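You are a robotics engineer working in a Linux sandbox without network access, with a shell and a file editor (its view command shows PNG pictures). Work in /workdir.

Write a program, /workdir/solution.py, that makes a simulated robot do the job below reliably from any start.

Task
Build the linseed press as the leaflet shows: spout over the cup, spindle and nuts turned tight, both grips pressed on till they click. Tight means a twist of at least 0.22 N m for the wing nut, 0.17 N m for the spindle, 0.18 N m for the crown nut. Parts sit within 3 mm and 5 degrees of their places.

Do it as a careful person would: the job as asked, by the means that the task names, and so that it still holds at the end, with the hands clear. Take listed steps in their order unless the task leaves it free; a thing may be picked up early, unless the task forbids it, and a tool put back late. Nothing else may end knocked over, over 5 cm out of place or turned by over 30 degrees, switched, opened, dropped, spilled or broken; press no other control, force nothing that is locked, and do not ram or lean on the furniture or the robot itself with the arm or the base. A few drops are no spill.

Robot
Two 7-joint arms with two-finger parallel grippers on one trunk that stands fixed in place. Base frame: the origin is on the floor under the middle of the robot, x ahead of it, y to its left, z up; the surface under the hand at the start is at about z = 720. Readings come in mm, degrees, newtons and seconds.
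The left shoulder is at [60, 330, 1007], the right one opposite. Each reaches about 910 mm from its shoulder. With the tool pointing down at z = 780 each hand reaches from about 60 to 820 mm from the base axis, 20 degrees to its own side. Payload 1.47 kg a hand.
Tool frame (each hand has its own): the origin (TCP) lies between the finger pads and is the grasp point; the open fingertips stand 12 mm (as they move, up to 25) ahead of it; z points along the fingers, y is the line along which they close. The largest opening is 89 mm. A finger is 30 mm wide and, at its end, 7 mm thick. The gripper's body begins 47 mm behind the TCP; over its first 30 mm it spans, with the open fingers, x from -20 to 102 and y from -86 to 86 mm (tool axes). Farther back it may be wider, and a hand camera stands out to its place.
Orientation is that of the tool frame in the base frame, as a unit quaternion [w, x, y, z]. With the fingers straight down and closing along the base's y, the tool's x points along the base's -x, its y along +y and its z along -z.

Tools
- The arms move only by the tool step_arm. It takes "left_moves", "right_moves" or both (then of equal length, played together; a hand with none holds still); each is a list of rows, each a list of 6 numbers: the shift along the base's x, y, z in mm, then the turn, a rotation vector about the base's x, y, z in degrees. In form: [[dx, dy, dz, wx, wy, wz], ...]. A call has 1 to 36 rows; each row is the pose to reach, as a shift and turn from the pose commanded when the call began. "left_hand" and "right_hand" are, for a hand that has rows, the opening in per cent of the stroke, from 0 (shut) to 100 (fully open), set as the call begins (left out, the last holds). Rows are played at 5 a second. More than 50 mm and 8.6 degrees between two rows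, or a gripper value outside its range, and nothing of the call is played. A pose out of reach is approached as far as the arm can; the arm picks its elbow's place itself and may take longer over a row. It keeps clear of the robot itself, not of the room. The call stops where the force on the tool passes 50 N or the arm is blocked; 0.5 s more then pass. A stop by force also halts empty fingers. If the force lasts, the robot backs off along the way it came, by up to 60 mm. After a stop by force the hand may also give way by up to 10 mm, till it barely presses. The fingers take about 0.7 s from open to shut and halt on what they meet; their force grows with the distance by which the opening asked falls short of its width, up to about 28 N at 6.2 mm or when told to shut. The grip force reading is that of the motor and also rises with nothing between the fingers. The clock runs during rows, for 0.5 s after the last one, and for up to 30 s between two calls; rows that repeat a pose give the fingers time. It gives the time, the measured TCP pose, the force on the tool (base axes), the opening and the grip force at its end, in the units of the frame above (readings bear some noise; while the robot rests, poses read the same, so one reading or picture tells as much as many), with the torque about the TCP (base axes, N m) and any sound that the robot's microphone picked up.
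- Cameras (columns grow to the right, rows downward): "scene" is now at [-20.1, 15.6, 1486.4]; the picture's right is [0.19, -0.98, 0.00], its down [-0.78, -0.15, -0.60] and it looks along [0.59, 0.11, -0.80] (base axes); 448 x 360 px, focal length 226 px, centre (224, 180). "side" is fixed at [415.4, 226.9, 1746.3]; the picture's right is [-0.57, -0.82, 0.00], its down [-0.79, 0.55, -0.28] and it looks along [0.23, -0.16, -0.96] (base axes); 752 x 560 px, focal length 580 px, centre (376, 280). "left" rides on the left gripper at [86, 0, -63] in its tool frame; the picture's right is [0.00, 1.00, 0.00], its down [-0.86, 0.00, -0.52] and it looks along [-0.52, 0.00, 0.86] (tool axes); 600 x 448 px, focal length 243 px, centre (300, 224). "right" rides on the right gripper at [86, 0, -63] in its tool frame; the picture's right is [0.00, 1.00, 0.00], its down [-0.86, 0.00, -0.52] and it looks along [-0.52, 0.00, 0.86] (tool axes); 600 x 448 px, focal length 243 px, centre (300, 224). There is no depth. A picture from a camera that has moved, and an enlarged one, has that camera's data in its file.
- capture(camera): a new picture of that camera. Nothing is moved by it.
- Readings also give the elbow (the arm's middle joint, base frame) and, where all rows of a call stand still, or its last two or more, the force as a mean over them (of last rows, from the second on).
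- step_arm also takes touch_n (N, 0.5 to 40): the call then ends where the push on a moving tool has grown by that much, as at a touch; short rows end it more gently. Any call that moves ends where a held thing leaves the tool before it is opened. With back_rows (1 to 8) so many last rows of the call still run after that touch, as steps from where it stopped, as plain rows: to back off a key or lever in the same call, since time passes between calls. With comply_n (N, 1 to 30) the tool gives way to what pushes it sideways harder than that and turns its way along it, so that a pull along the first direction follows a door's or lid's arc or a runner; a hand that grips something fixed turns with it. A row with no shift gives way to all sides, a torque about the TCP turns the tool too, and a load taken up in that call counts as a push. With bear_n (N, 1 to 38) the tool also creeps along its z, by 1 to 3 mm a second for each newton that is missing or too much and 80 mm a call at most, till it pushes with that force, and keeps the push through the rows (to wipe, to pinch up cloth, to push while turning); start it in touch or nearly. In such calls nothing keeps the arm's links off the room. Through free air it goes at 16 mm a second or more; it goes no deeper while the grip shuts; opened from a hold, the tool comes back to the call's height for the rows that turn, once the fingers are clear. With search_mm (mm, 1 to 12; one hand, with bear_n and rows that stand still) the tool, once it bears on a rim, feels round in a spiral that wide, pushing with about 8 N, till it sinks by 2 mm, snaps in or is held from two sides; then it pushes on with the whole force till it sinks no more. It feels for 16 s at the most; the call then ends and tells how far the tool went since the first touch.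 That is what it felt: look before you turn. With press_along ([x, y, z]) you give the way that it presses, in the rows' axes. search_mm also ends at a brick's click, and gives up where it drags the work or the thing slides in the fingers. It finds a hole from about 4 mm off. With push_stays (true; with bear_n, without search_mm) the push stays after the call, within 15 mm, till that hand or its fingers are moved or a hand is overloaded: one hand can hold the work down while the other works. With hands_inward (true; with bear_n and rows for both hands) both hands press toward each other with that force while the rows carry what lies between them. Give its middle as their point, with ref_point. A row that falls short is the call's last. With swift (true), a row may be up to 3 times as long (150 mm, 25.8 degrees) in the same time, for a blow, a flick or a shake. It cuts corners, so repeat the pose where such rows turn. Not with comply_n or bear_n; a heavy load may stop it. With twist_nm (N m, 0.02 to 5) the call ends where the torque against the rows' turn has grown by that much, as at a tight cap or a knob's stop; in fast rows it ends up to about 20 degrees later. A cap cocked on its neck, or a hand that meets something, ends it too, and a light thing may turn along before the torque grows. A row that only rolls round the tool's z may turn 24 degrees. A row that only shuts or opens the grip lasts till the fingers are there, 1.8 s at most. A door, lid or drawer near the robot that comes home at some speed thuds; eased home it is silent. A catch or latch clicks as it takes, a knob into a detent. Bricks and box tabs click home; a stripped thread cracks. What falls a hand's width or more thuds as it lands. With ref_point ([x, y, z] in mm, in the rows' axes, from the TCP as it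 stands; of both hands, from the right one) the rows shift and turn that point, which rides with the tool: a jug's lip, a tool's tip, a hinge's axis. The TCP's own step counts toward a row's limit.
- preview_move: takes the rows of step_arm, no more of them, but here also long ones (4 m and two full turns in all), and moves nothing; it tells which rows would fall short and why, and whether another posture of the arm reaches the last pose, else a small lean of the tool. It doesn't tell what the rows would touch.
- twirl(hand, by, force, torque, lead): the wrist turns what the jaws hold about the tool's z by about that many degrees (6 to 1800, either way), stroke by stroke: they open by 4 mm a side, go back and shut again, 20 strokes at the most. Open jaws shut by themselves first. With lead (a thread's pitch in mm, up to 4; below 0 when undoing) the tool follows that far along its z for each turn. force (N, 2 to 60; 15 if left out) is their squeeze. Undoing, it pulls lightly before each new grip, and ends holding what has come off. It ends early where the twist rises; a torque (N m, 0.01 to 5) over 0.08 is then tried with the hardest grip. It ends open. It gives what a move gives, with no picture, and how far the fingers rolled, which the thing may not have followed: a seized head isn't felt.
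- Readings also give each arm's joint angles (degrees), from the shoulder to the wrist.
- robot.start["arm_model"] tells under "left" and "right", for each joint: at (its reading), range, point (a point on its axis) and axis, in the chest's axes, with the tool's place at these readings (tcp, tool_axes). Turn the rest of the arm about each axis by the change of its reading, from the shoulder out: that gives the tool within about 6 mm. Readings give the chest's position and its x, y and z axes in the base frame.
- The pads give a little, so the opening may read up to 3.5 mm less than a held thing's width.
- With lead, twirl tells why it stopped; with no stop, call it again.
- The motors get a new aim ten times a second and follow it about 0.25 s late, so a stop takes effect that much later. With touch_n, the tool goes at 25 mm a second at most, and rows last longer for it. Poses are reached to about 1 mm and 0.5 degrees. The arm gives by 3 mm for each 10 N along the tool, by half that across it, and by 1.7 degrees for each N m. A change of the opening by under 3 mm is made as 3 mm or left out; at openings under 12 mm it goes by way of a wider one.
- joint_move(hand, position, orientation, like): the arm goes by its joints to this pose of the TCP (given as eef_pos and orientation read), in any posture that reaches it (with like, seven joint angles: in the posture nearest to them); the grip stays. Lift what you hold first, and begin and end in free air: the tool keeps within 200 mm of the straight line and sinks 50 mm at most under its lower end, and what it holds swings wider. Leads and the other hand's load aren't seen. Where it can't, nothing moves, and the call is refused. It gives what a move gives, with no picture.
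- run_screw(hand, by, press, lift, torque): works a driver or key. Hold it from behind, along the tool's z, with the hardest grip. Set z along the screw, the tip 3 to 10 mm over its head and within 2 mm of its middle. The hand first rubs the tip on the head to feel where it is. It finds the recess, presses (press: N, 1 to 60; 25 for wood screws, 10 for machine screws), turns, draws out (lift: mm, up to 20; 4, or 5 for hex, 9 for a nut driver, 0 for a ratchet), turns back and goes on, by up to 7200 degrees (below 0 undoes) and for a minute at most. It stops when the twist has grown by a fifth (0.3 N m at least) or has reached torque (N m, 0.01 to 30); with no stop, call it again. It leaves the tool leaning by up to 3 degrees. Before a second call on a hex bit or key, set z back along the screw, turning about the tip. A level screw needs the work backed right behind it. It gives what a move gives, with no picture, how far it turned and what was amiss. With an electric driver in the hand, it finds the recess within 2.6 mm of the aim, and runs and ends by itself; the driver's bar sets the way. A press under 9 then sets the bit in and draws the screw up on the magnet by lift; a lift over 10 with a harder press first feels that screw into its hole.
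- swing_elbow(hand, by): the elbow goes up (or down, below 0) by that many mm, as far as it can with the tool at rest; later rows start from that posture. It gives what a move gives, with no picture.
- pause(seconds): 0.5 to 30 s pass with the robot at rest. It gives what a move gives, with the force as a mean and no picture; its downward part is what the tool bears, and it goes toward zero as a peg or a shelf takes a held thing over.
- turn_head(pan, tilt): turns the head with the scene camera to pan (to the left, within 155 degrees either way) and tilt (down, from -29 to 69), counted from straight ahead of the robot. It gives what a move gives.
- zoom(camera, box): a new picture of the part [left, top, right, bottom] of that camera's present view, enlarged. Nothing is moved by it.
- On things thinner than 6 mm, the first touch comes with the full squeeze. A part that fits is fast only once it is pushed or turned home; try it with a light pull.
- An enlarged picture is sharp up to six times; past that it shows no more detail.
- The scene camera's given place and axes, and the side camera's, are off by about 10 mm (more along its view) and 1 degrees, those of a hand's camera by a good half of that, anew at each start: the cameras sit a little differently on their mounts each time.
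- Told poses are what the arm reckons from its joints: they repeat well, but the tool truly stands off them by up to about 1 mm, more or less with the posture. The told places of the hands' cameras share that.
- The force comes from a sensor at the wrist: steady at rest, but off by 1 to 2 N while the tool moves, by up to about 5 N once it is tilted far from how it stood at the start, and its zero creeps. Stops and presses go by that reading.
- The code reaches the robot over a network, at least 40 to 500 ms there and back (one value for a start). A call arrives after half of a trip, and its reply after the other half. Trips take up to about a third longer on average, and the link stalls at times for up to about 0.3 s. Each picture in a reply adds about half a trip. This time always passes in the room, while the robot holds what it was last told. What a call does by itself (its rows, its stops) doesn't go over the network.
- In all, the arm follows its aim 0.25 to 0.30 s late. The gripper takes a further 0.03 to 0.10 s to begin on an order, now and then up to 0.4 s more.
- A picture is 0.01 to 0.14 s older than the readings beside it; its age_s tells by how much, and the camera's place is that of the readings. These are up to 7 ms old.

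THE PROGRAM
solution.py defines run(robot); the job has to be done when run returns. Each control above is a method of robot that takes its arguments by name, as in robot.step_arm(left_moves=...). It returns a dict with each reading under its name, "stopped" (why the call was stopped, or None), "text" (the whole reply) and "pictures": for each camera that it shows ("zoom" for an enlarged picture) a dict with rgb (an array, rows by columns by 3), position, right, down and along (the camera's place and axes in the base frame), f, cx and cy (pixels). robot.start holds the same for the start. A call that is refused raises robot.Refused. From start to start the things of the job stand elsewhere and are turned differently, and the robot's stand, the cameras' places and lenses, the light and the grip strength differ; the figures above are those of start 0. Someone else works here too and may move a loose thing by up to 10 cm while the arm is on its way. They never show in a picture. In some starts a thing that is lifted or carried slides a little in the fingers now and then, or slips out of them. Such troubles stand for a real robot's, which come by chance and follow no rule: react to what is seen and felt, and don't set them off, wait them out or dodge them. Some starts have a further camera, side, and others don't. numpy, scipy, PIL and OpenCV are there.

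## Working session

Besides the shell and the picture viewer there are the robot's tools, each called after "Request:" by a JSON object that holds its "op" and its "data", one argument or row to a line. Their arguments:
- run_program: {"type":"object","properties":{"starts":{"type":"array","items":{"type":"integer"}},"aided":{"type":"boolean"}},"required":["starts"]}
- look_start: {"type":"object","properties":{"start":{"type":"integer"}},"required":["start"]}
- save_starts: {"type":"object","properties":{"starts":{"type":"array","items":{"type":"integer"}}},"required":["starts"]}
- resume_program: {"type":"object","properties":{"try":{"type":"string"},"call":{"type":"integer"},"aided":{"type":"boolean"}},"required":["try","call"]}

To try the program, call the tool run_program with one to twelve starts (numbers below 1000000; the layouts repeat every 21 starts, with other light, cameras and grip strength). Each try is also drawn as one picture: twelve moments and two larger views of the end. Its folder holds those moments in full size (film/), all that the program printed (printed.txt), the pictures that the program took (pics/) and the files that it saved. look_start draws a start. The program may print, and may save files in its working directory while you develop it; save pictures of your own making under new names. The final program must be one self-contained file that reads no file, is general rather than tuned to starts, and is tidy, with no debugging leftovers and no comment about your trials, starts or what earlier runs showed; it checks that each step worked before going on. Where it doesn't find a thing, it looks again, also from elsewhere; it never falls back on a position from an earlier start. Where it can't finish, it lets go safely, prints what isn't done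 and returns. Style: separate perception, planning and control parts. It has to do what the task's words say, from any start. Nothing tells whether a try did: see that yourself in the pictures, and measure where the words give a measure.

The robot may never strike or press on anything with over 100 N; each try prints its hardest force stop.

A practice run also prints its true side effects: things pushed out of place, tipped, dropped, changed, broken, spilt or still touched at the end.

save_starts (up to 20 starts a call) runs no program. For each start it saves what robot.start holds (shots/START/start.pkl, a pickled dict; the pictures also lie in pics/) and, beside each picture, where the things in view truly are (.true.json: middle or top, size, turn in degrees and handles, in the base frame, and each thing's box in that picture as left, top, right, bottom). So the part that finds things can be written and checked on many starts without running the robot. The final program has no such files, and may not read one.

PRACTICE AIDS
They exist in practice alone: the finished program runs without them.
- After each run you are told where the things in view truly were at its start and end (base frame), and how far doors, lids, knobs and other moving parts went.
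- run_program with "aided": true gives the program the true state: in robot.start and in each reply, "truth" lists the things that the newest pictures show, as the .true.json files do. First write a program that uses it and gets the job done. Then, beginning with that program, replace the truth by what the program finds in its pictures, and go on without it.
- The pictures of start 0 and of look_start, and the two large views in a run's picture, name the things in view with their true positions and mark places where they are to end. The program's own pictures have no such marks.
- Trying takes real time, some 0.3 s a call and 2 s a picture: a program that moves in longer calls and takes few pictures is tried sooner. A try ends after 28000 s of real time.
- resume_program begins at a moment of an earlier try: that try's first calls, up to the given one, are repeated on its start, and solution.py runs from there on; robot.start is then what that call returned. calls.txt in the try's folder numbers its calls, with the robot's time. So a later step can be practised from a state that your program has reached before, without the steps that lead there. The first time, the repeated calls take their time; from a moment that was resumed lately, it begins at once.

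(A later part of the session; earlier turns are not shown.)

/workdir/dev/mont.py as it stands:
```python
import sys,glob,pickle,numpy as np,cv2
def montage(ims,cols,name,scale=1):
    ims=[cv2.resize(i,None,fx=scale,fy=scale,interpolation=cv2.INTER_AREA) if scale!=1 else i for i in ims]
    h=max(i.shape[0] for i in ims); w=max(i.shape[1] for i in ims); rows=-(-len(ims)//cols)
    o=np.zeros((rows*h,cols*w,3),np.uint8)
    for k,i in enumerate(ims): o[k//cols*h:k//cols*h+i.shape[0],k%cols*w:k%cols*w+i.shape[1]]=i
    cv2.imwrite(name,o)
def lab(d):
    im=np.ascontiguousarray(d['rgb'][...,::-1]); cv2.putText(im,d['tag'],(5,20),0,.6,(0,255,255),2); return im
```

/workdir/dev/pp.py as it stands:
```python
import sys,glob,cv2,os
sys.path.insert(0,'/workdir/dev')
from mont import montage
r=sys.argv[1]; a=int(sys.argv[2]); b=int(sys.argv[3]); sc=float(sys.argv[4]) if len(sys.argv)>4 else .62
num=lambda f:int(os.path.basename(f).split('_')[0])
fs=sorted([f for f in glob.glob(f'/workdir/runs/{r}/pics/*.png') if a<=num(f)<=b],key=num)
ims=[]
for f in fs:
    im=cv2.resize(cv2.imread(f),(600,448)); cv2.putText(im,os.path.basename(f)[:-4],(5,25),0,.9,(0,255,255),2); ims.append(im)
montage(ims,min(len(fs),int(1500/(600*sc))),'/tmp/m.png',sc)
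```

View /tmp/m.png

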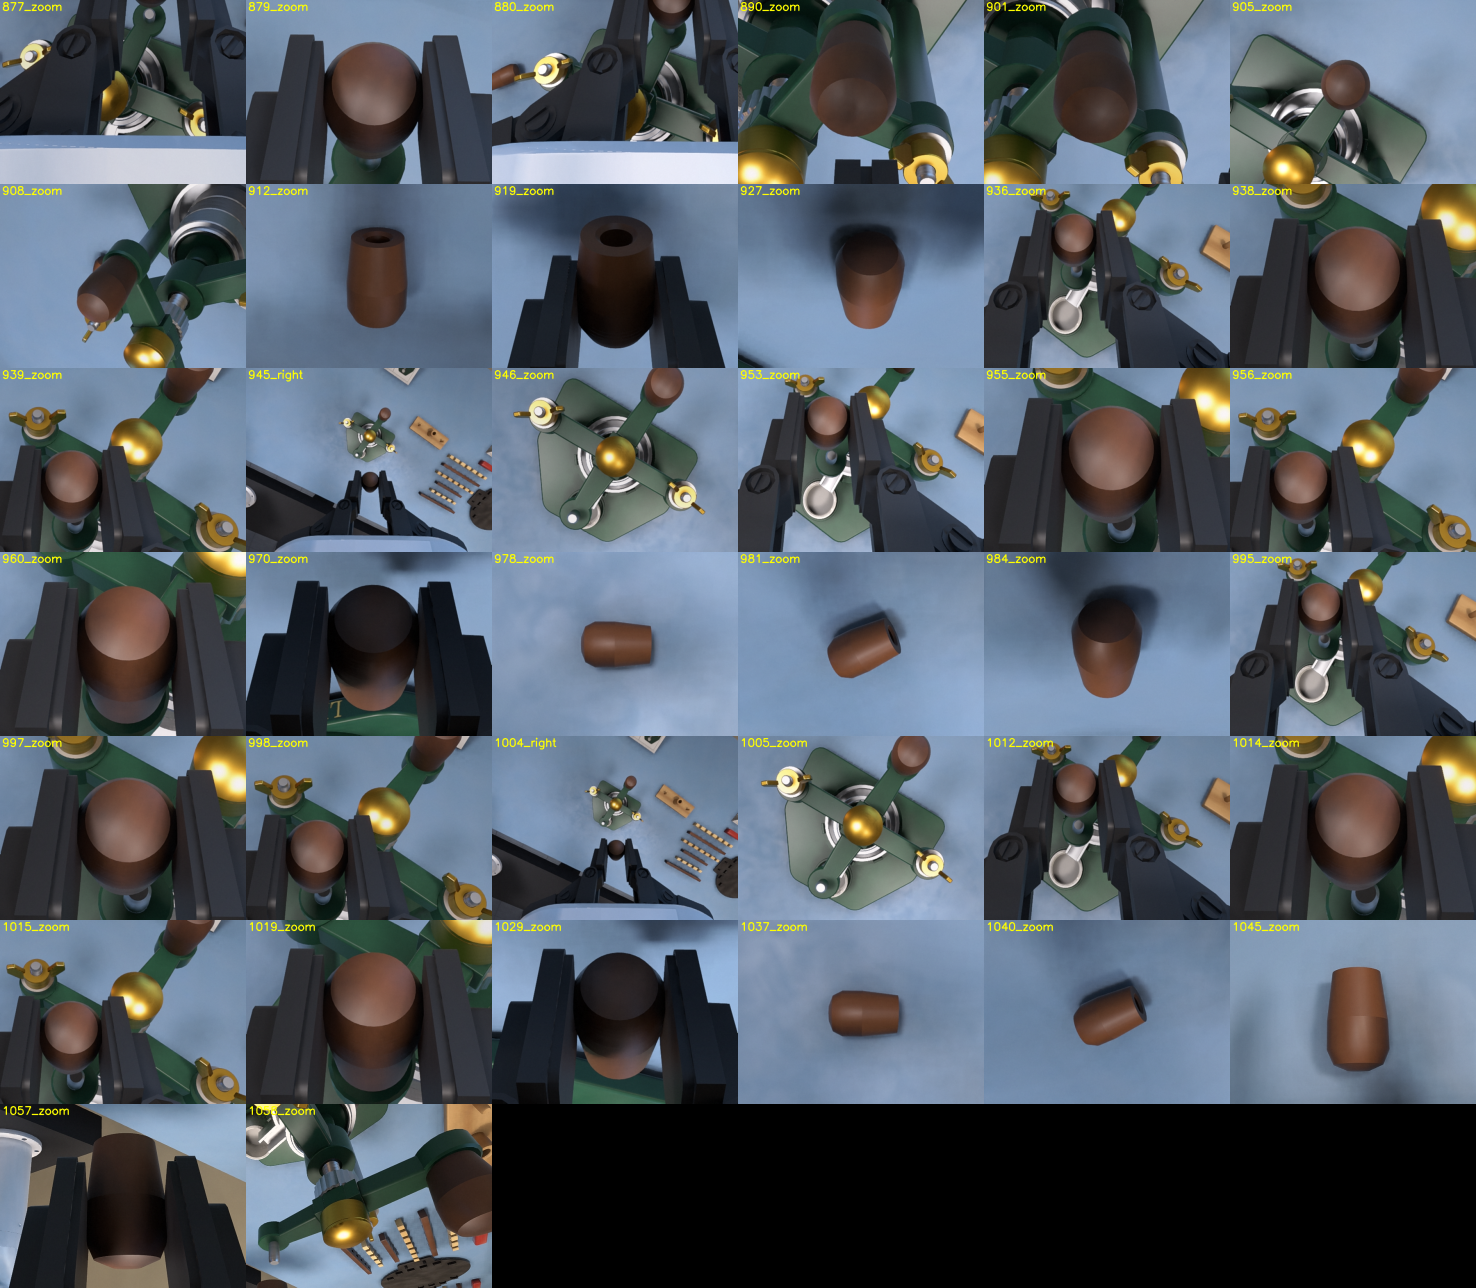

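```bash
cd /workdir && python3 dev/pp.py 052_start430 1057 1230 0.41; sed -n '872,905p' runs/052_start430/calls.txt | awk '{printf "%s | ", $0}'; cat dev/hooks.py | head -150
```

```text
872 1493.9 s joint_move | 873 1494.0 s zoom | 874 1495.3 s step_arm | 875 1495.5 s zoom | 876 1495.7 s zoom | 877 1496.9 s step_arm | 878 1498.7 s joint_move | 879 1500.3 s joint_move | 880 1501.6 s step_arm | 881 1501.7 s capture | 882 1502.7 s zoom | 883 1503.7 s step_arm | 884 1505.4 s joint_move | 885 1507.2 s step_arm | 886 1508.8 s joint_move | 887 1510.4 s joint_move | 888 1510.5 s zoom | 889 1511.9 s step_arm | 890 1512.0 s zoom | 891 1512.3 s zoom | 892 1514.2 s step_arm | 893 1515.9 s step_arm | 894 1522.9 s step_arm | 895 1523.0 s zoom | 896 1525.2 s step_arm | 897 1526.5 s step_arm | 898 1528.2 s joint_move | 899 1529.8 s joint_move | 900 1531.8 s joint_move | 901 1535.2 s step_arm | 902 1535.3 s zoom | 903 1536.5 s step_arm | 904 1538.8 s step_arm | 905 1539.9 s step_arm | 

# ---------------- development hooks (not part of the final program) ----------------
import pickle, time, os, json, traceback, sys
np.set_printoptions(precision=2, suppress=True, linewidth=220)
_log = open("log.txt", "w", buffering=1)
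CALLS = [0]
def LOG(*a):
    print(f"[{CALLS[0]}]", *a, file=_log)
class Spy:
    def __init__(s, robot, start=None):
        s._r = robot; s.start = start or robot.start; s.Refused = robot.Refused; s.truth = None; s.side = 'left'
    def __getattr__(s, name):
        f = getattr(s._r, name)
        def g(**k):
            CALLS[0] += 1
            try: r = f(**k)
            except s.Refused as e:
                CALLS[0] -= 1; LOG(name, 'REFUSED', e); raise
            if r.get('truth'):
                s.truth = r['truth']
                if CALLS[0] < 47: TRUTH.update({(t['name'], tuple(np.round(t['centre']))): t for t in s.truth})
            if 't' in r and name not in ('zoom', 'capture'):
                h = k.get('hand') or ('left' if 'left_moves' in k else 'right' if 'right_moves' in k else s.side); s.side = h
                kk = {a: b for a, b in k.items() if not a.endswith('_moves') and a not in ('orientation', 'like', 'hand')}
                rows = k.get(h + '_moves')
                extra = [l for l in r['text'].split('\n') if not re.match(r'(t:|left_|right_|chest|head pan|truth|stopped|(left|right) joints allow)', l)]
                LOG(f"{r['t']:.1f}", name, h[0], f"{len(rows)}x{np.array(rows[-1])}" if rows else '', {a: (np.round(b, 1).tolist() if not isinstance(b, (str, bool)) else b) for a, b in kk.items()} or '',
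                    '->', r[h + '_eef_pos'], 'F', r[h + '_contact_force'], *(('M', r[h + '_moment']) if norm(r[h + '_moment']) > .15 else ()), 'w', r[h + '_gripper_width'], *(('gf', r[h + '_gripper_force']) if h + '_hand' in k else ()),
                    np.round(r[h + '_joint angles']).astype(int).tolist() if name == 'joint_move' or r['stopped'] else '', 'STOP ' + r['stopped'].replace('the commanded pose is now the measured one', '').replace('the force on the tool changed by as much as was asked', 'touch').replace('stopped ', '') if r['stopped'] else '', ' | '.join(extra)[:400])
            return r
        return g
def DRAW(view, items, label='', gamma=.7):
    im = np.ascontiguousarray((255 * (view.rgb[..., ::-1] / 255.) ** gamma).astype(np.uint8))
    for shape, pose in items:
        o = Outline(view, shape, pose)
        if not len(o): continue
        for p, s in zip(o.pixels, o.agreement()):
            cv2.circle(im, tuple(np.round(p * 8).astype(int)), 7, (0, 255, 0) if s > .5 else (0, 0, 255), -1, cv2.LINE_AA, 3)
    cv2.putText(im, f"{CALLS[0]} {label}", (5, 18), 0, .55, (0, 255, 255), 2)
    os.makedirs('dbg', exist_ok=True)
    cv2.imwrite(f"dbg/{CALLS[0]:04d}_{label.split(':')[0].replace(' ', '_')}.jpg", im, [cv2.IMWRITE_JPEG_QUALITY, 88])
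KIND = {k.name: k for k in KINDS}
def dump_scene(sc):
    return dict(base=sc.base.pose if sc.base else None, built=[(t.kind.name, t.pose) for t in sc.built], loose=[(t.kind.name, t.pose, t.score) for t in sc.loose], unknown=sc.unknown, lost2=[(t.kind.name, t.pose, t.rested) for t in sc.lost])
def load_scene(d):
    sc = Scene(); sc.base = Thing(BASE, d['base']); sc.built = [Thing(KIND[n], p) for n, p in d['built']]
    sc.loose = [Thing(KIND[n], p, s) for n, p, s in d['loose']]; sc.unknown = d['unknown']
    for n, p, r in d.get('lost2', []):
        t = Thing(KIND[n], r); sc.lost.append(t)
        if not np.allclose(p, r): t.pose = p
    return sc
def judge(truth):
    by = collections.defaultdict(list)
    for t in truth or []: by[t['name']].append(t)
    if not by['press base']: return 'no truth'
    b = by['press base'][0]; P = frame((*b['centre'][:2], 720), turn(z=b['yaw'])) @ shift(0, 25); back = inverse(P)
    out = []
    for name, ts in by.items():
        for t in sorted(ts, key=lambda t: t['centre'][2]):
            p = apply(back, t['centre'])
            if name == 'press base' or norm(p[:2]) > 120: continue
            LOG('TRUTH', name, p.round(1), t.get('foot_top_z'), 'yaw', round(wrap(t['yaw'] - b['yaw'])), 'tilt', t.get('tilt'))
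            if name in ('drain plate', 'cage ring', 'linseed puck', 'press piston'): out.append(f'{norm(p[:2]):.1f}')
            if (t.get('tilt') or 0) > 2 and t['tilt'] < 178: out.append(f'TILT {name} {t["tilt"]}')
    return ' '.join(out)
_score_in = Scene.score_in
def _si(self, views, thing):
    r = _score_in(self, views, thing)
    if sys._getframe(2).f_code.co_name == 'look_over' or sys._getframe(1).f_code.co_name == 'look_over': LOG('FINAL', thing.kind.name, r and round(r, 2))
    return r
Scene.score_in = _si

def pack(v):
    d = {k: x for k, x in v.__dict__.items() if k in ('camera', 'focal', 'centre')}
    d['png'] = cv2.imencode('.jpg', v.rgb[..., ::-1], [cv2.IMWRITE_JPEG_QUALITY, 98, cv2.IMWRITE_JPEG_SAMPLING_FACTOR, cv2.IMWRITE_JPEG_SAMPLING_FACTOR_444])[1]; d['tool'] = v.blockers[0][1]
    return d
def unpack(d):
    rgb = np.ascontiguousarray(cv2.imdecode(d['png'], 1)[..., ::-1])
    return View(dict(rgb=rgb, f=d['focal'], cx=d['centre'][0] + .5, cy=d['centre'][1] + .5), d['camera'], [(finger_shape(STROKE), d['tool'])])
_ts = Scene.take_stock
def _ts2(self, views, *a, **k):
    if CALLS[0]: pickle.dump(dict(views=[pack(v) for v in views], scene=dump_scene(self), truth=TRUTH), open(f'stock_{CALLS[0]}.pkl', 'wb'))
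    return _ts(self, views, *a, **k)
Scene.take_stock = _ts2
_uh = unknown_heights
def unknown_heights(views, things):
    if CALLS[0]: pickle.dump([pack(v) for v in views], open(f'whole_{CALLS[0]}.pkl', 'wb'))
    return _uh(views, things)
TRUTH = {}
```

View /tmp/m.png

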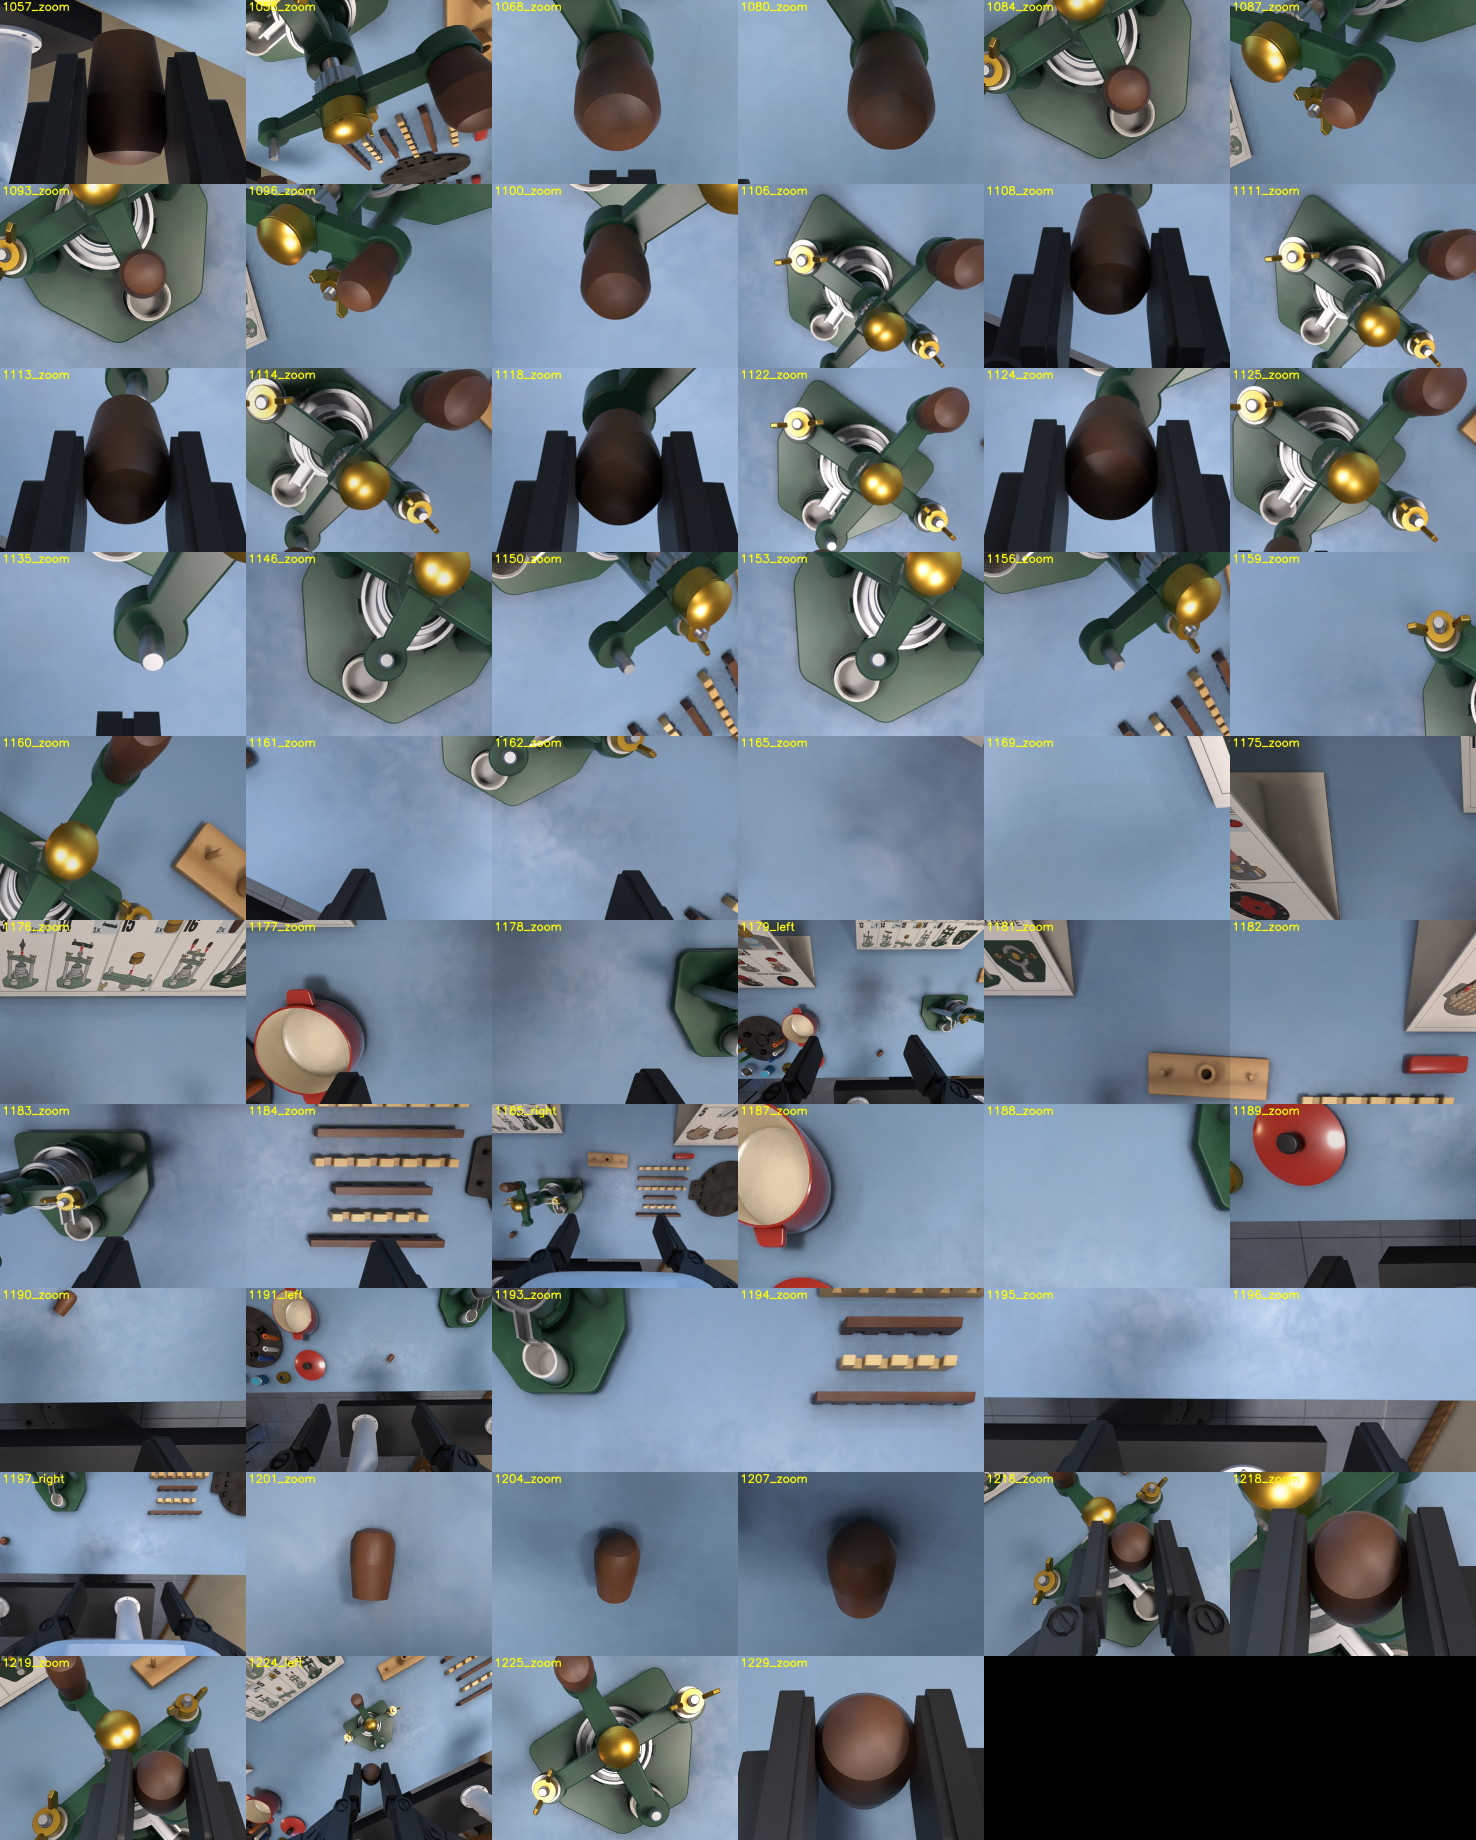

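```bash
cd /workdir && cat dev/run.py; cat runs/052_start430/pics/946_zoom.json; cat runs/052_start430/pics/960_zoom.json;  cat runs/052_start430/pics/1019_zoom.json; cat runs/052_start430/pics/879_zoom.json; cat runs/052_start430/pics/901_zoom.json
```

```text
def _wrap_fit(name):
    f = globals()[name]
    def g(views, shape, pose, *a, **k):
        DEPTH[0] += 1
        try: fit = f(views, shape, pose, *a, **k)
        finally: DEPTH[0] -= 1
        caller = sys._getframe(1).f_code.co_name
        if not DEPTH[0] and caller not in ('sight', 'score_in', 'calibrate'):
            vs = views if isinstance(views, list) else [views]
            sh = shape.shape if isinstance(shape, Kind) else shape
            nm = next((k_.name for k_ in KINDS if k_.shape is sh), 'guide')
            if name == 'identify':
                LOG('  FIT identify', nm, 'spot', pose, *((f'{fit.score:.2f} n={fit.points}', 'mid', apply(fit.pose, sh.middle), 'lean %.0f' % lean(fit.pose)) if fit else ('NONE',)))
                for i, v in enumerate(vs): DRAW(v, [(sh, fit.pose)] if fit else [], f'identify{i} {nm}: {fit and round(fit.score, 2)}')
                return fit
            p0 = pose @ a[0] if name == 'sight_in_hand' else (pose[0] if isinstance(pose, list) else pose)
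            d = apply(fit.pose, sh.middle) - apply(p0, sh.middle); w = rotation_vector(fit.pose @ inverse(p0))
            LOG('  FIT', caller, nm, f'{fit.score:.2f} n={fit.points}', 'at', fit.pose[:3, 3].round(1), 'd', d.round(1), 'w', w.round(1), *(('yaw %.1f' % yaw(fit.pose),) if name == 'refine_in_all' else ()))
            if name != 'refine_in_all': DRAW(vs[0], [(sh, fit.pose)], f'{caller} {nm}: {fit.score:.2f}')
        return fit
    globals()[name] = g
DEPTH = [0]
for _n in ('refine', 'locate', 'sight_in_hand', 'follow', 'identify', 'refine_in_all'): _wrap_fit(_n)
_plan = plan_transfer
def plan_transfer(kind, *a, **k):
    t = time.process_time(); p = _plan(kind, *a, **k)
    LOG('PLAN', kind.name, f'{time.process_time()-t:.1f}s', p and (p.side, round(float(p.cost), 1), 'lean', round(180 - lean(p.source @ p.grasp.pose)), round(180 - lean(p.target @ p.grasp.pose)), 'tcp', p.grasp.pose[:3, 3].round().tolist(), 'w', p.grasp.width, 'from', p.source[:3, 3].round().tolist(), 'to', p.target[:3, 3].round().tolist(), round(lean(p.target)), float(p.pick_opening), float(p.release_opening)))
    return p
def _log_result(cls, name, fmt):
    f = getattr(cls, name)
    def g(self, *a, **k):
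        r = f(self, *a, **k); LOG('  ' + name.upper(), fmt(self, r, *a)); return r
    setattr(cls, name, g)
_log_result(Fitter, 'lower', lambda s, r, step, seat: f'{r} {s.hands.load.pose[2, 3] - seat[2, 3]:.1f} (short {step.short})')
_log_result(Fitter, 'tighten', lambda s, r, t: f'{r:.2f}')
_log_result(Scene, 'hints', lambda s, r, *a: [p.round().tolist() for p in r[:5]])
_log_result(Scene, 'take_stock', lambda s, r, *a: {k.name: n for k, n in s.missing().items()})
_log_result(Eye, 'calibrate', lambda s, r: f'{r:.2f}')
_T = Trouble.__init__
TROUBLES = []
def _ti(self, *a):
    LOG('TROUBLE', *a); 'found no way' in str(a[0]) or TROUBLES.append(f'{CALLS[0]}:' + ' '.join(str(a[0]).replace('the ', '').split()[:4])); _T(self, *a)
Trouble.__init__ = _ti
_persist = Job.persist
def _persist2(self, action, *a):
    def act(*a):
        try: return action(*a)
        except (ValueError, IndexError, cv2.error):
            LOG(traceback.format_exc()); TROUBLES.append(f'{CALLS[0]}:EXC'); raise
    return _persist(self, act, *a)
Job.persist = _persist2
_print = print
def print(*a, **k):
    if k: return _print(*a, **k)
    LOG('PRINT', *a)
    if not str(a[0]).startswith('Trying again') and ' is tight at ' not in str(a[0]): _print(*a)
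_do = Job.do
class Enough(BaseException): pass
def checkpoint(job):
    h = job.hands; l = h.load
    pickle.dump(dict(scene=dump_scene(job.scene), mounts={s: a_.eye.mount for s, a_ in h.arms.items()}, aims={s: a_.aim for s, a_ in h.arms.items()}, start=ORIG[0], calls=CALLS[0], done=job.done, arm=h.arm.side,
                     load=l and (l.thing.kind.name, l.thing.rested, l.in_hand, l.grasp.pose, l.grasp.width, l.target, l.opening, l.tries)), open(f'ck_{CALLS[0]}.pkl', 'wb'))
def _do2(self, step, *a, **k):
    JOB[0] = self; checkpoint(self)
    LOG('=========== STEP', self.done, step.kind.name, 'cpu %.0f' % time.process_time(), 'wall %.0f' % (time.time() - T0))
    if self.done >= CFG.get('until', 99): raise Enough()
    return _do(self, step, *a, **k)
Job.do = _do2
_back = Hands.back_off
def _back2(self):
    if JOB[0]: checkpoint(JOB[0])
    if len(TROUBLES) > CFG.get('troubles', 12): raise Enough()
    return _back(self)
Hands.back_off = _back2
CFG = json.load(open('/workdir/dev/cfg.json')); ORIG = [None]; JOB = [None]; T0 = time.time()
def run(robot):
    ck = pickle.load(open('/workdir/runs/' + CFG['resume'], 'rb')) if CFG.get('resume') else None
    ORIG[0] = ck['start'] if ck else dict(robot.start)
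    spy = Spy(robot, ORIG[0]); job = JOB[0] = Job(spy); h = job.hands
    try:
        if ck:
            CALLS[0] = ck['calls']; job.scene.__dict__.update(load_scene(ck['scene']).__dict__)
            job.done = ck.get('done', len(job.scene.built)); h.arm = h.arms[ck.get('arm', 'right')]
            for s, a in h.arms.items(): a.eye.mount = ck['mounts'][s]
            CALLS[0] += 1; h.link.readings = robot.pause(seconds=0.5)
            for s, a in h.arms.items(): a.aim = ck['aims'][s] if 'aims' in ck else a.pose
            if ck.get('load'):
                n, p, ih, gp, gw, tg, op, tr = ck['load']
                h.load = Load(h.arm, Thing(KIND[n], p), Transfer(0, h.arm.side, Grasp(gp, gw), p, 0, tg, op), ih); h.load.tries = tr
            if CFG.get('back'): h.back_off()
        if CFG.get('script'): exec(open('/workdir/dev/' + CFG['script']).read(), dict(globals(), job=job, hands=h, scene=job.scene, robot=spy))
        else: job.run()
    except Enough: pass
    except Exception:
        LOG(traceback.format_exc()); print(traceback.format_exc()[-150:])
    checkpoint(job)
    if job.done == 20 or CFG.get('judge'): print('off', judge(spy.truth))
    print('done', job.done, 'calls', CALLS[0], 'cpu %.0f' % time.process_time(), 'wall %.0f' % (time.time() - T0), TROUBLES)
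{"position": [612.7, -61.5, 1160.4], "right": [0.4987, -0.8668, 0.0002], "down": [-0.8443, -0.4856, 0.2267], "along": [-0.1964, -0.1132, -0.974], "f": 792.1, "cx": 293.5, "cy": 405.0, "age_s": 0.088}{"position": [536.1, -71.6, 1077.0], "right": [0.5409, -0.8411, 0.0031], "down": [-0.7316, -0.4723, -0.4915], "along": [0.4148, 0.2637, -0.8709], "f": 1343.5, "cx": 294.5, "cy": -66.4, "age_s": 0.071}{"position": [535.0, -72.4, 1076.7], "right": [0.5482, -0.8364, 0.0049], "down": [-0.7227, -0.4765, -0.5006], "along": [0.421, 0.2708, -0.8657], "f": 1349.5, "cx": 294.4, "cy": -70.4, "age_s": 0.091}{"position": [635.4, -80.5, 1104.7], "right": [0.3227, -0.9465, 0.0023], "down": [-0.8277, -0.2834, -0.4843], "along": [0.459, 0.1544, -0.8749], "f": 1343.5, "cx": 294.5, "cy": -55.3, "age_s": 0.069}{"position": [737.5, -22.5, 1086.3], "right": [0.5013, -0.8652, 0.0033], "down": [-0.7425, -0.4282, 0.515], "along": [-0.4443, -0.2607, -0.8571], "f": 1451.0, "cx": 252.2, "cy": 233.0, "age_s": 0.095}
```

```bash
cd /workdir && cat src/b_parts.py | sed -n 1,196p; cat dev/ck.py; cat dev/pics.py | head -40
```

```text
# =============================================================================
# The kit and the hand: shapes in their own frames, z up as the leaflet draws them
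# =============================================================================

TABLE = 720.0
ROD_X, ROD_TOP, SEAT_Y = 68.0, 182.0, -79.0
PIN_X, PIN_TOP = 52.0, 28.0
RACK_PEG_X, RACK_TOP = 60.0, 12.0


class Hold:
    """Where the fingers may close on a part: along a span of the z axis of a frame that stands at place in it.

    turns lists the ways that the fingers may close, counted from that frame's y; None allows all.
    With wall, they close on a wall that far from the axis.
    """

    def __init__(self, width, span, place=np.eye(4), turns=None, cost=0.0, wall=0.0):
        self.width, self.span, self.place, self.cost, self.wall = width, span, place, cost, wall
        self.turns = range(0, 360, 15) if turns is None else [a + half for a in turns for half in (0, 180)]


class Kind:
    """A sort of part.

    period: after how many degrees about z it looks the same again, 0 if it is round.
    handles: holds by which it can be drawn over the table, but not lifted.
    rests: the turns about x that it can lie in; the first `usual` of them are those of a kit laid out.
    staged: those in which it may be set down between two grasps; from these it tips into the next lower rest.
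    two_ended: it is the same upside down. soft: it bears only a light grip.
    """

    def __init__(self, name, solids, colour, count=1, period=0, holds=(), handles=(), rests=(0,), usual=1,
                 staged=(0, 25, 90), two_ended=False, soft=False):
        self.name, self.colour, self.count, self.period = name, colour, count, period
        self.shape, self.holds, self.handles = Shape(*solids), holds, handles
        self.rests, self.usual, self.staged, self.two_ended, self.soft = rests, usual, staged, two_ended, soft

    def resting(self, x, y, angle, rest=0, spin=0):
        """The pose on the table with the part's middle over x, y."""
        pose = turn(z=angle) @ turn(x=rest) @ turn(z=spin)
        middle = apply(pose, self.shape.middle)
        return moved(pose, (x - middle[0], y - middle[1], TABLE - self.depth(rest, spin)))

    @functools.cache
    def depth(self, rest, spin):
        return float(apply(turn(x=rest) @ turn(z=spin), self.shape.surface)[:, 2].min())

    def settled(self, pose):
        """The pose that the part tips into when it is let go on the table like this."""
        rest = max((rest for rest in self.rests if rest < lean(pose) + 8), default=lean(pose))
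        if lean(pose) - rest < 8:
            return pose
        pose = turned_about(pose, pose[:3, 3], unit(swing(pose[:3, 2], Z)) * (lean(pose) - rest))
        return moved(pose, (TABLE - apply(pose, self.shape.surface)[:, 2].min()) * Z)

    def headings(self, rest, step):
        """The turns about the vertical that look different in that rest."""
        period = self.period if rest % 180 == 0 else 360
        return np.arange(0, period, step) if period else [0]


def both_ends(make):
    return [make(turn(z=angle)) for angle in (0, 180)]


BASE = Kind("base", [
    Prism(rounded([(-97.8, 57.8), (-97.8, -29.8), (-49.7, -107.8), (49.7, -107.8), (97.8, -29.8), (97.8, 57.8)], 15),
          1.5, 13.7),
    *both_ends(lambda end: Lathe([(0, 12), (3.9, 12, 0), (3.9, 180), (3, ROD_TOP), (0, ROD_TOP)], end @ shift(ROD_X))),
    Lathe([(0, -0.5), (18, -0.5, 0), (18, 46, 0), (48, 46, 0), (48, 51.7), (0, 51.7)]),
    Lathe([(22.2, 14), (25.3, 14, 0), (25.3, 18.4), (23.8, 18.4), (22.2, 17, 0)], shift(y=SEAT_Y)),
    *[block((42.6, 46.5), (-6, 6), (51, 57.5), turn(z=angle), drawn=False) for angle in (90, 20, 160, -38, -142)],
    *[block(xs, (-48, -43), (51, 57.5), drawn=False) for xs in ((-15, -10.5), (10.5, 15))],
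], "green", period=360)

RACK = Kind("rack", [
    block((-85, 85), (-28, 28), (0, 11)),
    Lathe([(6.6, 11, 0), (11.9, 11, 0), (11.9, 40.5), (6.6, 40.5)]),
    *both_ends(lambda end: Lathe([(0, 11), (4, 11), (4, 52), (0, 52)], end @ shift(RACK_PEG_X), drawn=False)),
], "wood", period=180)

CUP = Kind("cup", [
    Lathe([(0, 0), (19, 0), (21, 2), (21, 31.9), (19.4, 33), (17.9, 31.9), (17.9, 3, 0), (0, 3)]),
], "steel", holds=[Hold(42, (3, 31))], rests=(0, 90, 180))

PAN = Kind("pan", [
    Lathe([(0, 0), (42, 0), (42, 17.1), (39, 17.1), (39, 3), (5, 3), (5, 8.7), (3.5, 11.2), (0, 11.2)]),
    *[block(xs, (-65.8, -41), (0, 17.1)) for xs in ((-9.6, -6.9), (6.9, 9.6))],
    block((-9.6, 9.6), (-65.8, -41), (0, 3), drawn=False),
], "steel", period=360, rests=(0, 180),
    holds=[Hold(84, (1, 17), turns=range(45, 136, 15)), Hold(7.4, (5, 17), cost=8, wall=38.3)])
SPOUT = Shape(Lathe([(0, 0), (42, 0), (42, 17.1), (39, 17.1), (39, 3), (0, 3)], drawn=False), *PAN.shape.solids[1:])

PLATE = Kind("plate", [
    Lathe([(5.5, 0), (21.6, 0), (21.6, 10.4), (20.1, 12), (18.3, 12), (17.3, 11, 0), (16.4, 12), (12.4, 12),
           (11.4, 11, 0), (10.4, 12), (5.5, 12)]),
], "brass", holds=[Hold(43.2, (0.5, 10.4))], rests=(0, 180, 90))

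RING = Kind("ring", [
    Lathe([(22.2, 4.7), (25.6, 4.7, 0), (25.6, 0), (29.2, 0), (29.2, 17.1), (28.5, 17.9), (25.2, 17.9), (25.2, 20.8),
           (24.2, 21.8), (23.2, 21.8), (22.2, 20.8)]),
], "steel", count=3, holds=[Hold(58.4, (0.5, 17))], rests=(0, 180, 90))

PUCK = Kind("puck", [
    Lathe([(0, 0), (19.7, 0, 0), (20.8, 1.2), (20.8, 22.8), (19.7, 24, 0), (0, 24)]),
], "wood", holds=[Hold(41.6, (2, 22))], rests=(0, 90), two_ended=True, soft=True)

PISTON = Kind("piston", [
    Lathe([(0, 0), (20.3, 0, 0), (21.7, 1.5), (21.7, 19), (20.7, 20), (12, 20, 0), (12, 35), (11, 36, 0), (0, 36)]),
], "green", holds=[Hold(24, (21, 35)), Hold(43.4, (2, 19), cost=2)], rests=(0, 90, 180, 122))

PILLAR = Kind("pillar", [
    Lathe([(4.55, 1.5), (6.1, 0), (10, 0), (10, 125), (6.1, 125), (4.55, 123.5)]),
], "steel", count=2, holds=[Hold(20, (95, 124)), Hold(20, (60, 90), cost=2)], rests=(90, 0), usual=0, staged=(0, 90),
    two_ended=True)

CROSSHEAD = Kind("crosshead", [
    *both_ends(lambda end: Lathe([(4.7, 0), (14, 0), (14, 17.6), (4.7, 17.6)], end @ shift(ROD_X))),
    *both_ends(lambda end: Prism([(14, 0), (58, 0), (58, 14.5), (14, 20.5)], -9, 9, end @ turn(x=90))),
    Lathe([(6.5, 0), (17, 0), (17, 23.6), (8, 23.6), (6.5, 22.2)]),
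], "green", period=180, rests=(0, 90, 180), staged=(0, 50, 90),
    holds=[Hold(34, (1, 23), turns=(-15, 0, 15)), *[Hold(18, (1, 16), shift(x), turns=(0,), cost=6) for x in (-36, 36)],
           Hold(23.6, (-16, 16), shift(z=11.8) @ turn(x=90), turns=(0,))],
    handles=[Hold(28, (1, 17), shift(x), turns=range(-45, 46, 15)) for x in (-ROD_X, ROD_X)])

WASHER = Kind("washer", [
    Lathe([(4.55, 1.05), (5.55, 0), (12, 0), (12, 6), (5.55, 6), (4.55, 4.95)]),
], "steel", count=2, holds=[Hold(24, (0, 6))], two_ended=True)

WING_NUT = Kind("wing nut", [
    Lathe([(4.3, 0), (9.1, 0), (9.1, 11.6), (4.3, 11.6)]),
    *both_ends(lambda end: Prism([(8, 0.6), (9.3, 0.6), (19.7, 12.8), (19.1, 19.1), (14.2, 19.8), (7.9, 11.6)],
                                 -1.7, 1.7, end @ turn(x=90))),
], "brass", count=2, period=180, rests=(0, 132, 90, 180), staged=(0, 25, 38, 90, 132),
    holds=[Hold(18.2, (0, 11.5), turns=(0,)), Hold(18.2, (0, 11.5), turns=(-20, 20), cost=5),
           Hold(39.4, (12, 19), turns=(90,), cost=8)])

SPINDLE_BODY = Lathe([(0, 0), (3, 0), (4.8, 3.1, 0), (4.8, 23, 0), (5.85, 23), (5.85, 53, 0), (12.8, 53, 0),
                      (13.8, 54.1), (13.8, 66.1, 0), (12.8, 67.2), (2.9, 67.2, 0), (2.9, 90.2, 0), (2, 91.5),
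                      (0, 91.5)])
SPINDLE = Kind("spindle", [
    SPINDLE_BODY, Lathe([(0, 67), (6, 67, 0), (6, 78.8, 0), (0, 78.8)], drawn=False),
], "steel", holds=[Hold(27.8, (54, 66)), Hold(11.7, (14, 51), cost=5)], rests=(80, 114), staged=(80,))
SPINDLE_WITH_DRIVE = Shape(SPINDLE_BODY, block((-5.9, 5.9), (-3.9, 3.9), (67.2, 78.6)))

BAR = Kind("bar", [
    *both_ends(lambda end: Lathe([(0, 0), (12, 0), (12, 11), (4, 11, 0), (4, 26.3), (3, PIN_TOP), (0, PIN_TOP)],
                                 end @ shift(PIN_X))),
    *both_ends(lambda end: Prism([(12, -8.45), (44, -6.3), (44, 6.3), (12, 8.45)], 0, 11.9, end)),
    block((-13.3, 13.3), (-11.4, 11.4), (0, 11.9)),
    block((-6.45, 6.45), (-4.5, 4.5), (6, 11.9), opaque=False),
], "green", period=180, rests=(0, 90, 118), staged=(0, 20, 50, 90),
    holds=[Hold(22.8, (0.5, 11.5), turns=(0,)), *[Hold(8, (13, 26), shift(x), cost=12) for x in (-PIN_X, PIN_X)],
           Hold(11.9, (-11, 11), shift(z=5.95) @ turn(x=90), turns=(0,))])

CROWN = Kind("crown nut", [
    Lathe([(3.2, 10, 0), (3.2, 1.1), (4.3, 0), (13.4, 0), (13.4, 15.3), (11, 18, 0), (6, 20.3, 0), (0, 21)]),
], "brass", holds=[Hold(26.8, (0.5, 15))], rests=(0, 90, 180))

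GRIP = Kind("grip", [
    Lathe([(0, 17), (4.2, 17, 0), (4.2, 1.2), (5.5, 0), (9.5, 0), (11.5, 18), (11.5, 28, 0), (9, 33), (0, 33)]),
], "wood", count=2, holds=[Hold(23, (17, 29))], rests=(90, 83.7, 0, 180), usual=2, staged=(0, 90))

# In the order in which they are sought: what is easily told apart comes first.
KINDS = [BASE, RACK, CROSSHEAD, BAR, PISTON, PLATE, CROWN, WING_NUT, PUCK, GRIP,
         PAN, RING, CUP, WASHER, SPINDLE, PILLAR]

STROKE = 88.8
CAMERA_MOUNT = frame((86, 0, -63), np.array([[0, 1, 0], [-0.85618, 0, -0.51668], [-0.51668, 0, 0.85618]]).T)
PAD_HALF, PAD_SETBACK, PAD_LENGTH = 14.65, 1.55, 37.4
TIP_X, TIP_RADIUS = 11.6, 4.2  # the middles and the radius of a fingertip's round corners


def fingertip(opening):
    """How far the fingertips stand ahead of the TCP."""
    return np.sqrt(55 ** 2 - (opening / 2 - 9) ** 2) - 30.45


FINGER = Shape(
    Prism(rounded([(-PAD_HALF, -38.95), (PAD_HALF, -38.95), (PAD_HALF, -PAD_SETBACK), (-PAD_HALF, -PAD_SETBACK)], 3),
          -2.1, -0.06),
    Prism([(-15.8, -40.1), (15.8, -40.1)] + rounded([(-15.8, -40), (15.8, -40), (15.8, 0), (-15.8, 0)], 4.2)[10:],
          -7.07, -2.1),
    block((-7.7, 7.7), (-40, -11.55), (-14.04, -7.07)),
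    block((-12, 12), (-62, -33), (-28, -7.5), drawn=False),
    block((-8, 8), (-56, -40.6), (-25, -3), drawn=False),
)


def finger_shape(opening):
    """Both fingers in the tool frame."""
    return Shape(*[solid for side in (0, 180)
                   for solid in FINGER.placed(turn(z=side) @ shift(0, opening / 2, fingertip(opening)) @ turn(x=90))])
import sys, os, pickle, types
os.chdir('/tmp')
import glob
src = ''.join(open(f).read() for f in sorted(glob.glob('/workdir/src/*.py')))
exec(compile(src + open('/workdir/dev/hooks.py').read(), 'all', 'exec'))
def ck(run, n):
    d = pickle.load(open(f'/workdir/runs/{run}/ck_{n}.pkl', 'rb'))
    return load_scene(d['scene']), {s: Chain(d['start'], s) for s in ('left', 'right')}, d
sys.path.insert(0,'/workdir/dev')
from mont import montage
def tmap(sc, centre=None, half=200, scale=2, marks=()):
    h = sc.terrain().fine - TABLE
    im = cv2.applyColorMap((255*np.sqrt(np.clip(h/330,0,1))).astype(np.uint8), cv2.COLORMAP_TURBO)
    u = np.repeat(np.repeat(sc.unknown > TABLE, 4, 0), 4, 1); im[u] = im[u] * 0.6 + 90
    for p in marks:
        i, j = Terrain.cells(np.array(p), FINE); cv2.circle(im, (int(j), int(i)), 14, (255,255,255), 1)
    if centre is not None:
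        i, j = Terrain.cells(np.array(centre), FINE); n = int(half/FINE); im = cv2.copyMakeBorder(im, n, n, n, n, cv2.BORDER_CONSTANT)[i:i+2*n, j:j+2*n]
    return cv2.resize(np.ascontiguousarray(im[::-1, ::-1]), None, fx=scale, fy=scale, interpolation=cv2.INTER_NEAREST if scale >= 1 else cv2.INTER_AREA)
exec(open('/workdir/dev/ck.py').read())
def survey_views(run, n=46):
    d = pickle.load(open(f'/workdir/runs/{run}/stock_{n}.pkl', 'rb'))
    w = f'/workdir/runs/{run}/whole_{n}.pkl'
    return [unpack(v) for v in d['views']], [unpack(v) for v in pickle.load(open(w, 'rb'))] if os.path.exists(w) else None, d
PAL = np.array([(120,60,0),(230,160,90),(200,200,200),(0,160,0),(0,220,255),(40,90,170),(255,0,255),(255,255,255),(0,0,0)], np.uint8)
def show(views, f='/tmp/m.png', w=370):
    rows = [np.hstack([cv2.resize(im, (w, int(w*.746)), interpolation=cv2.INTER_AREA) for im in ims]) for vs in views for ims in ([v.rgb[..., ::-1] for v in vs], [PAL[colours(v)] for v in vs])]
    cv2.imwrite(f, np.vstack(rows))
```

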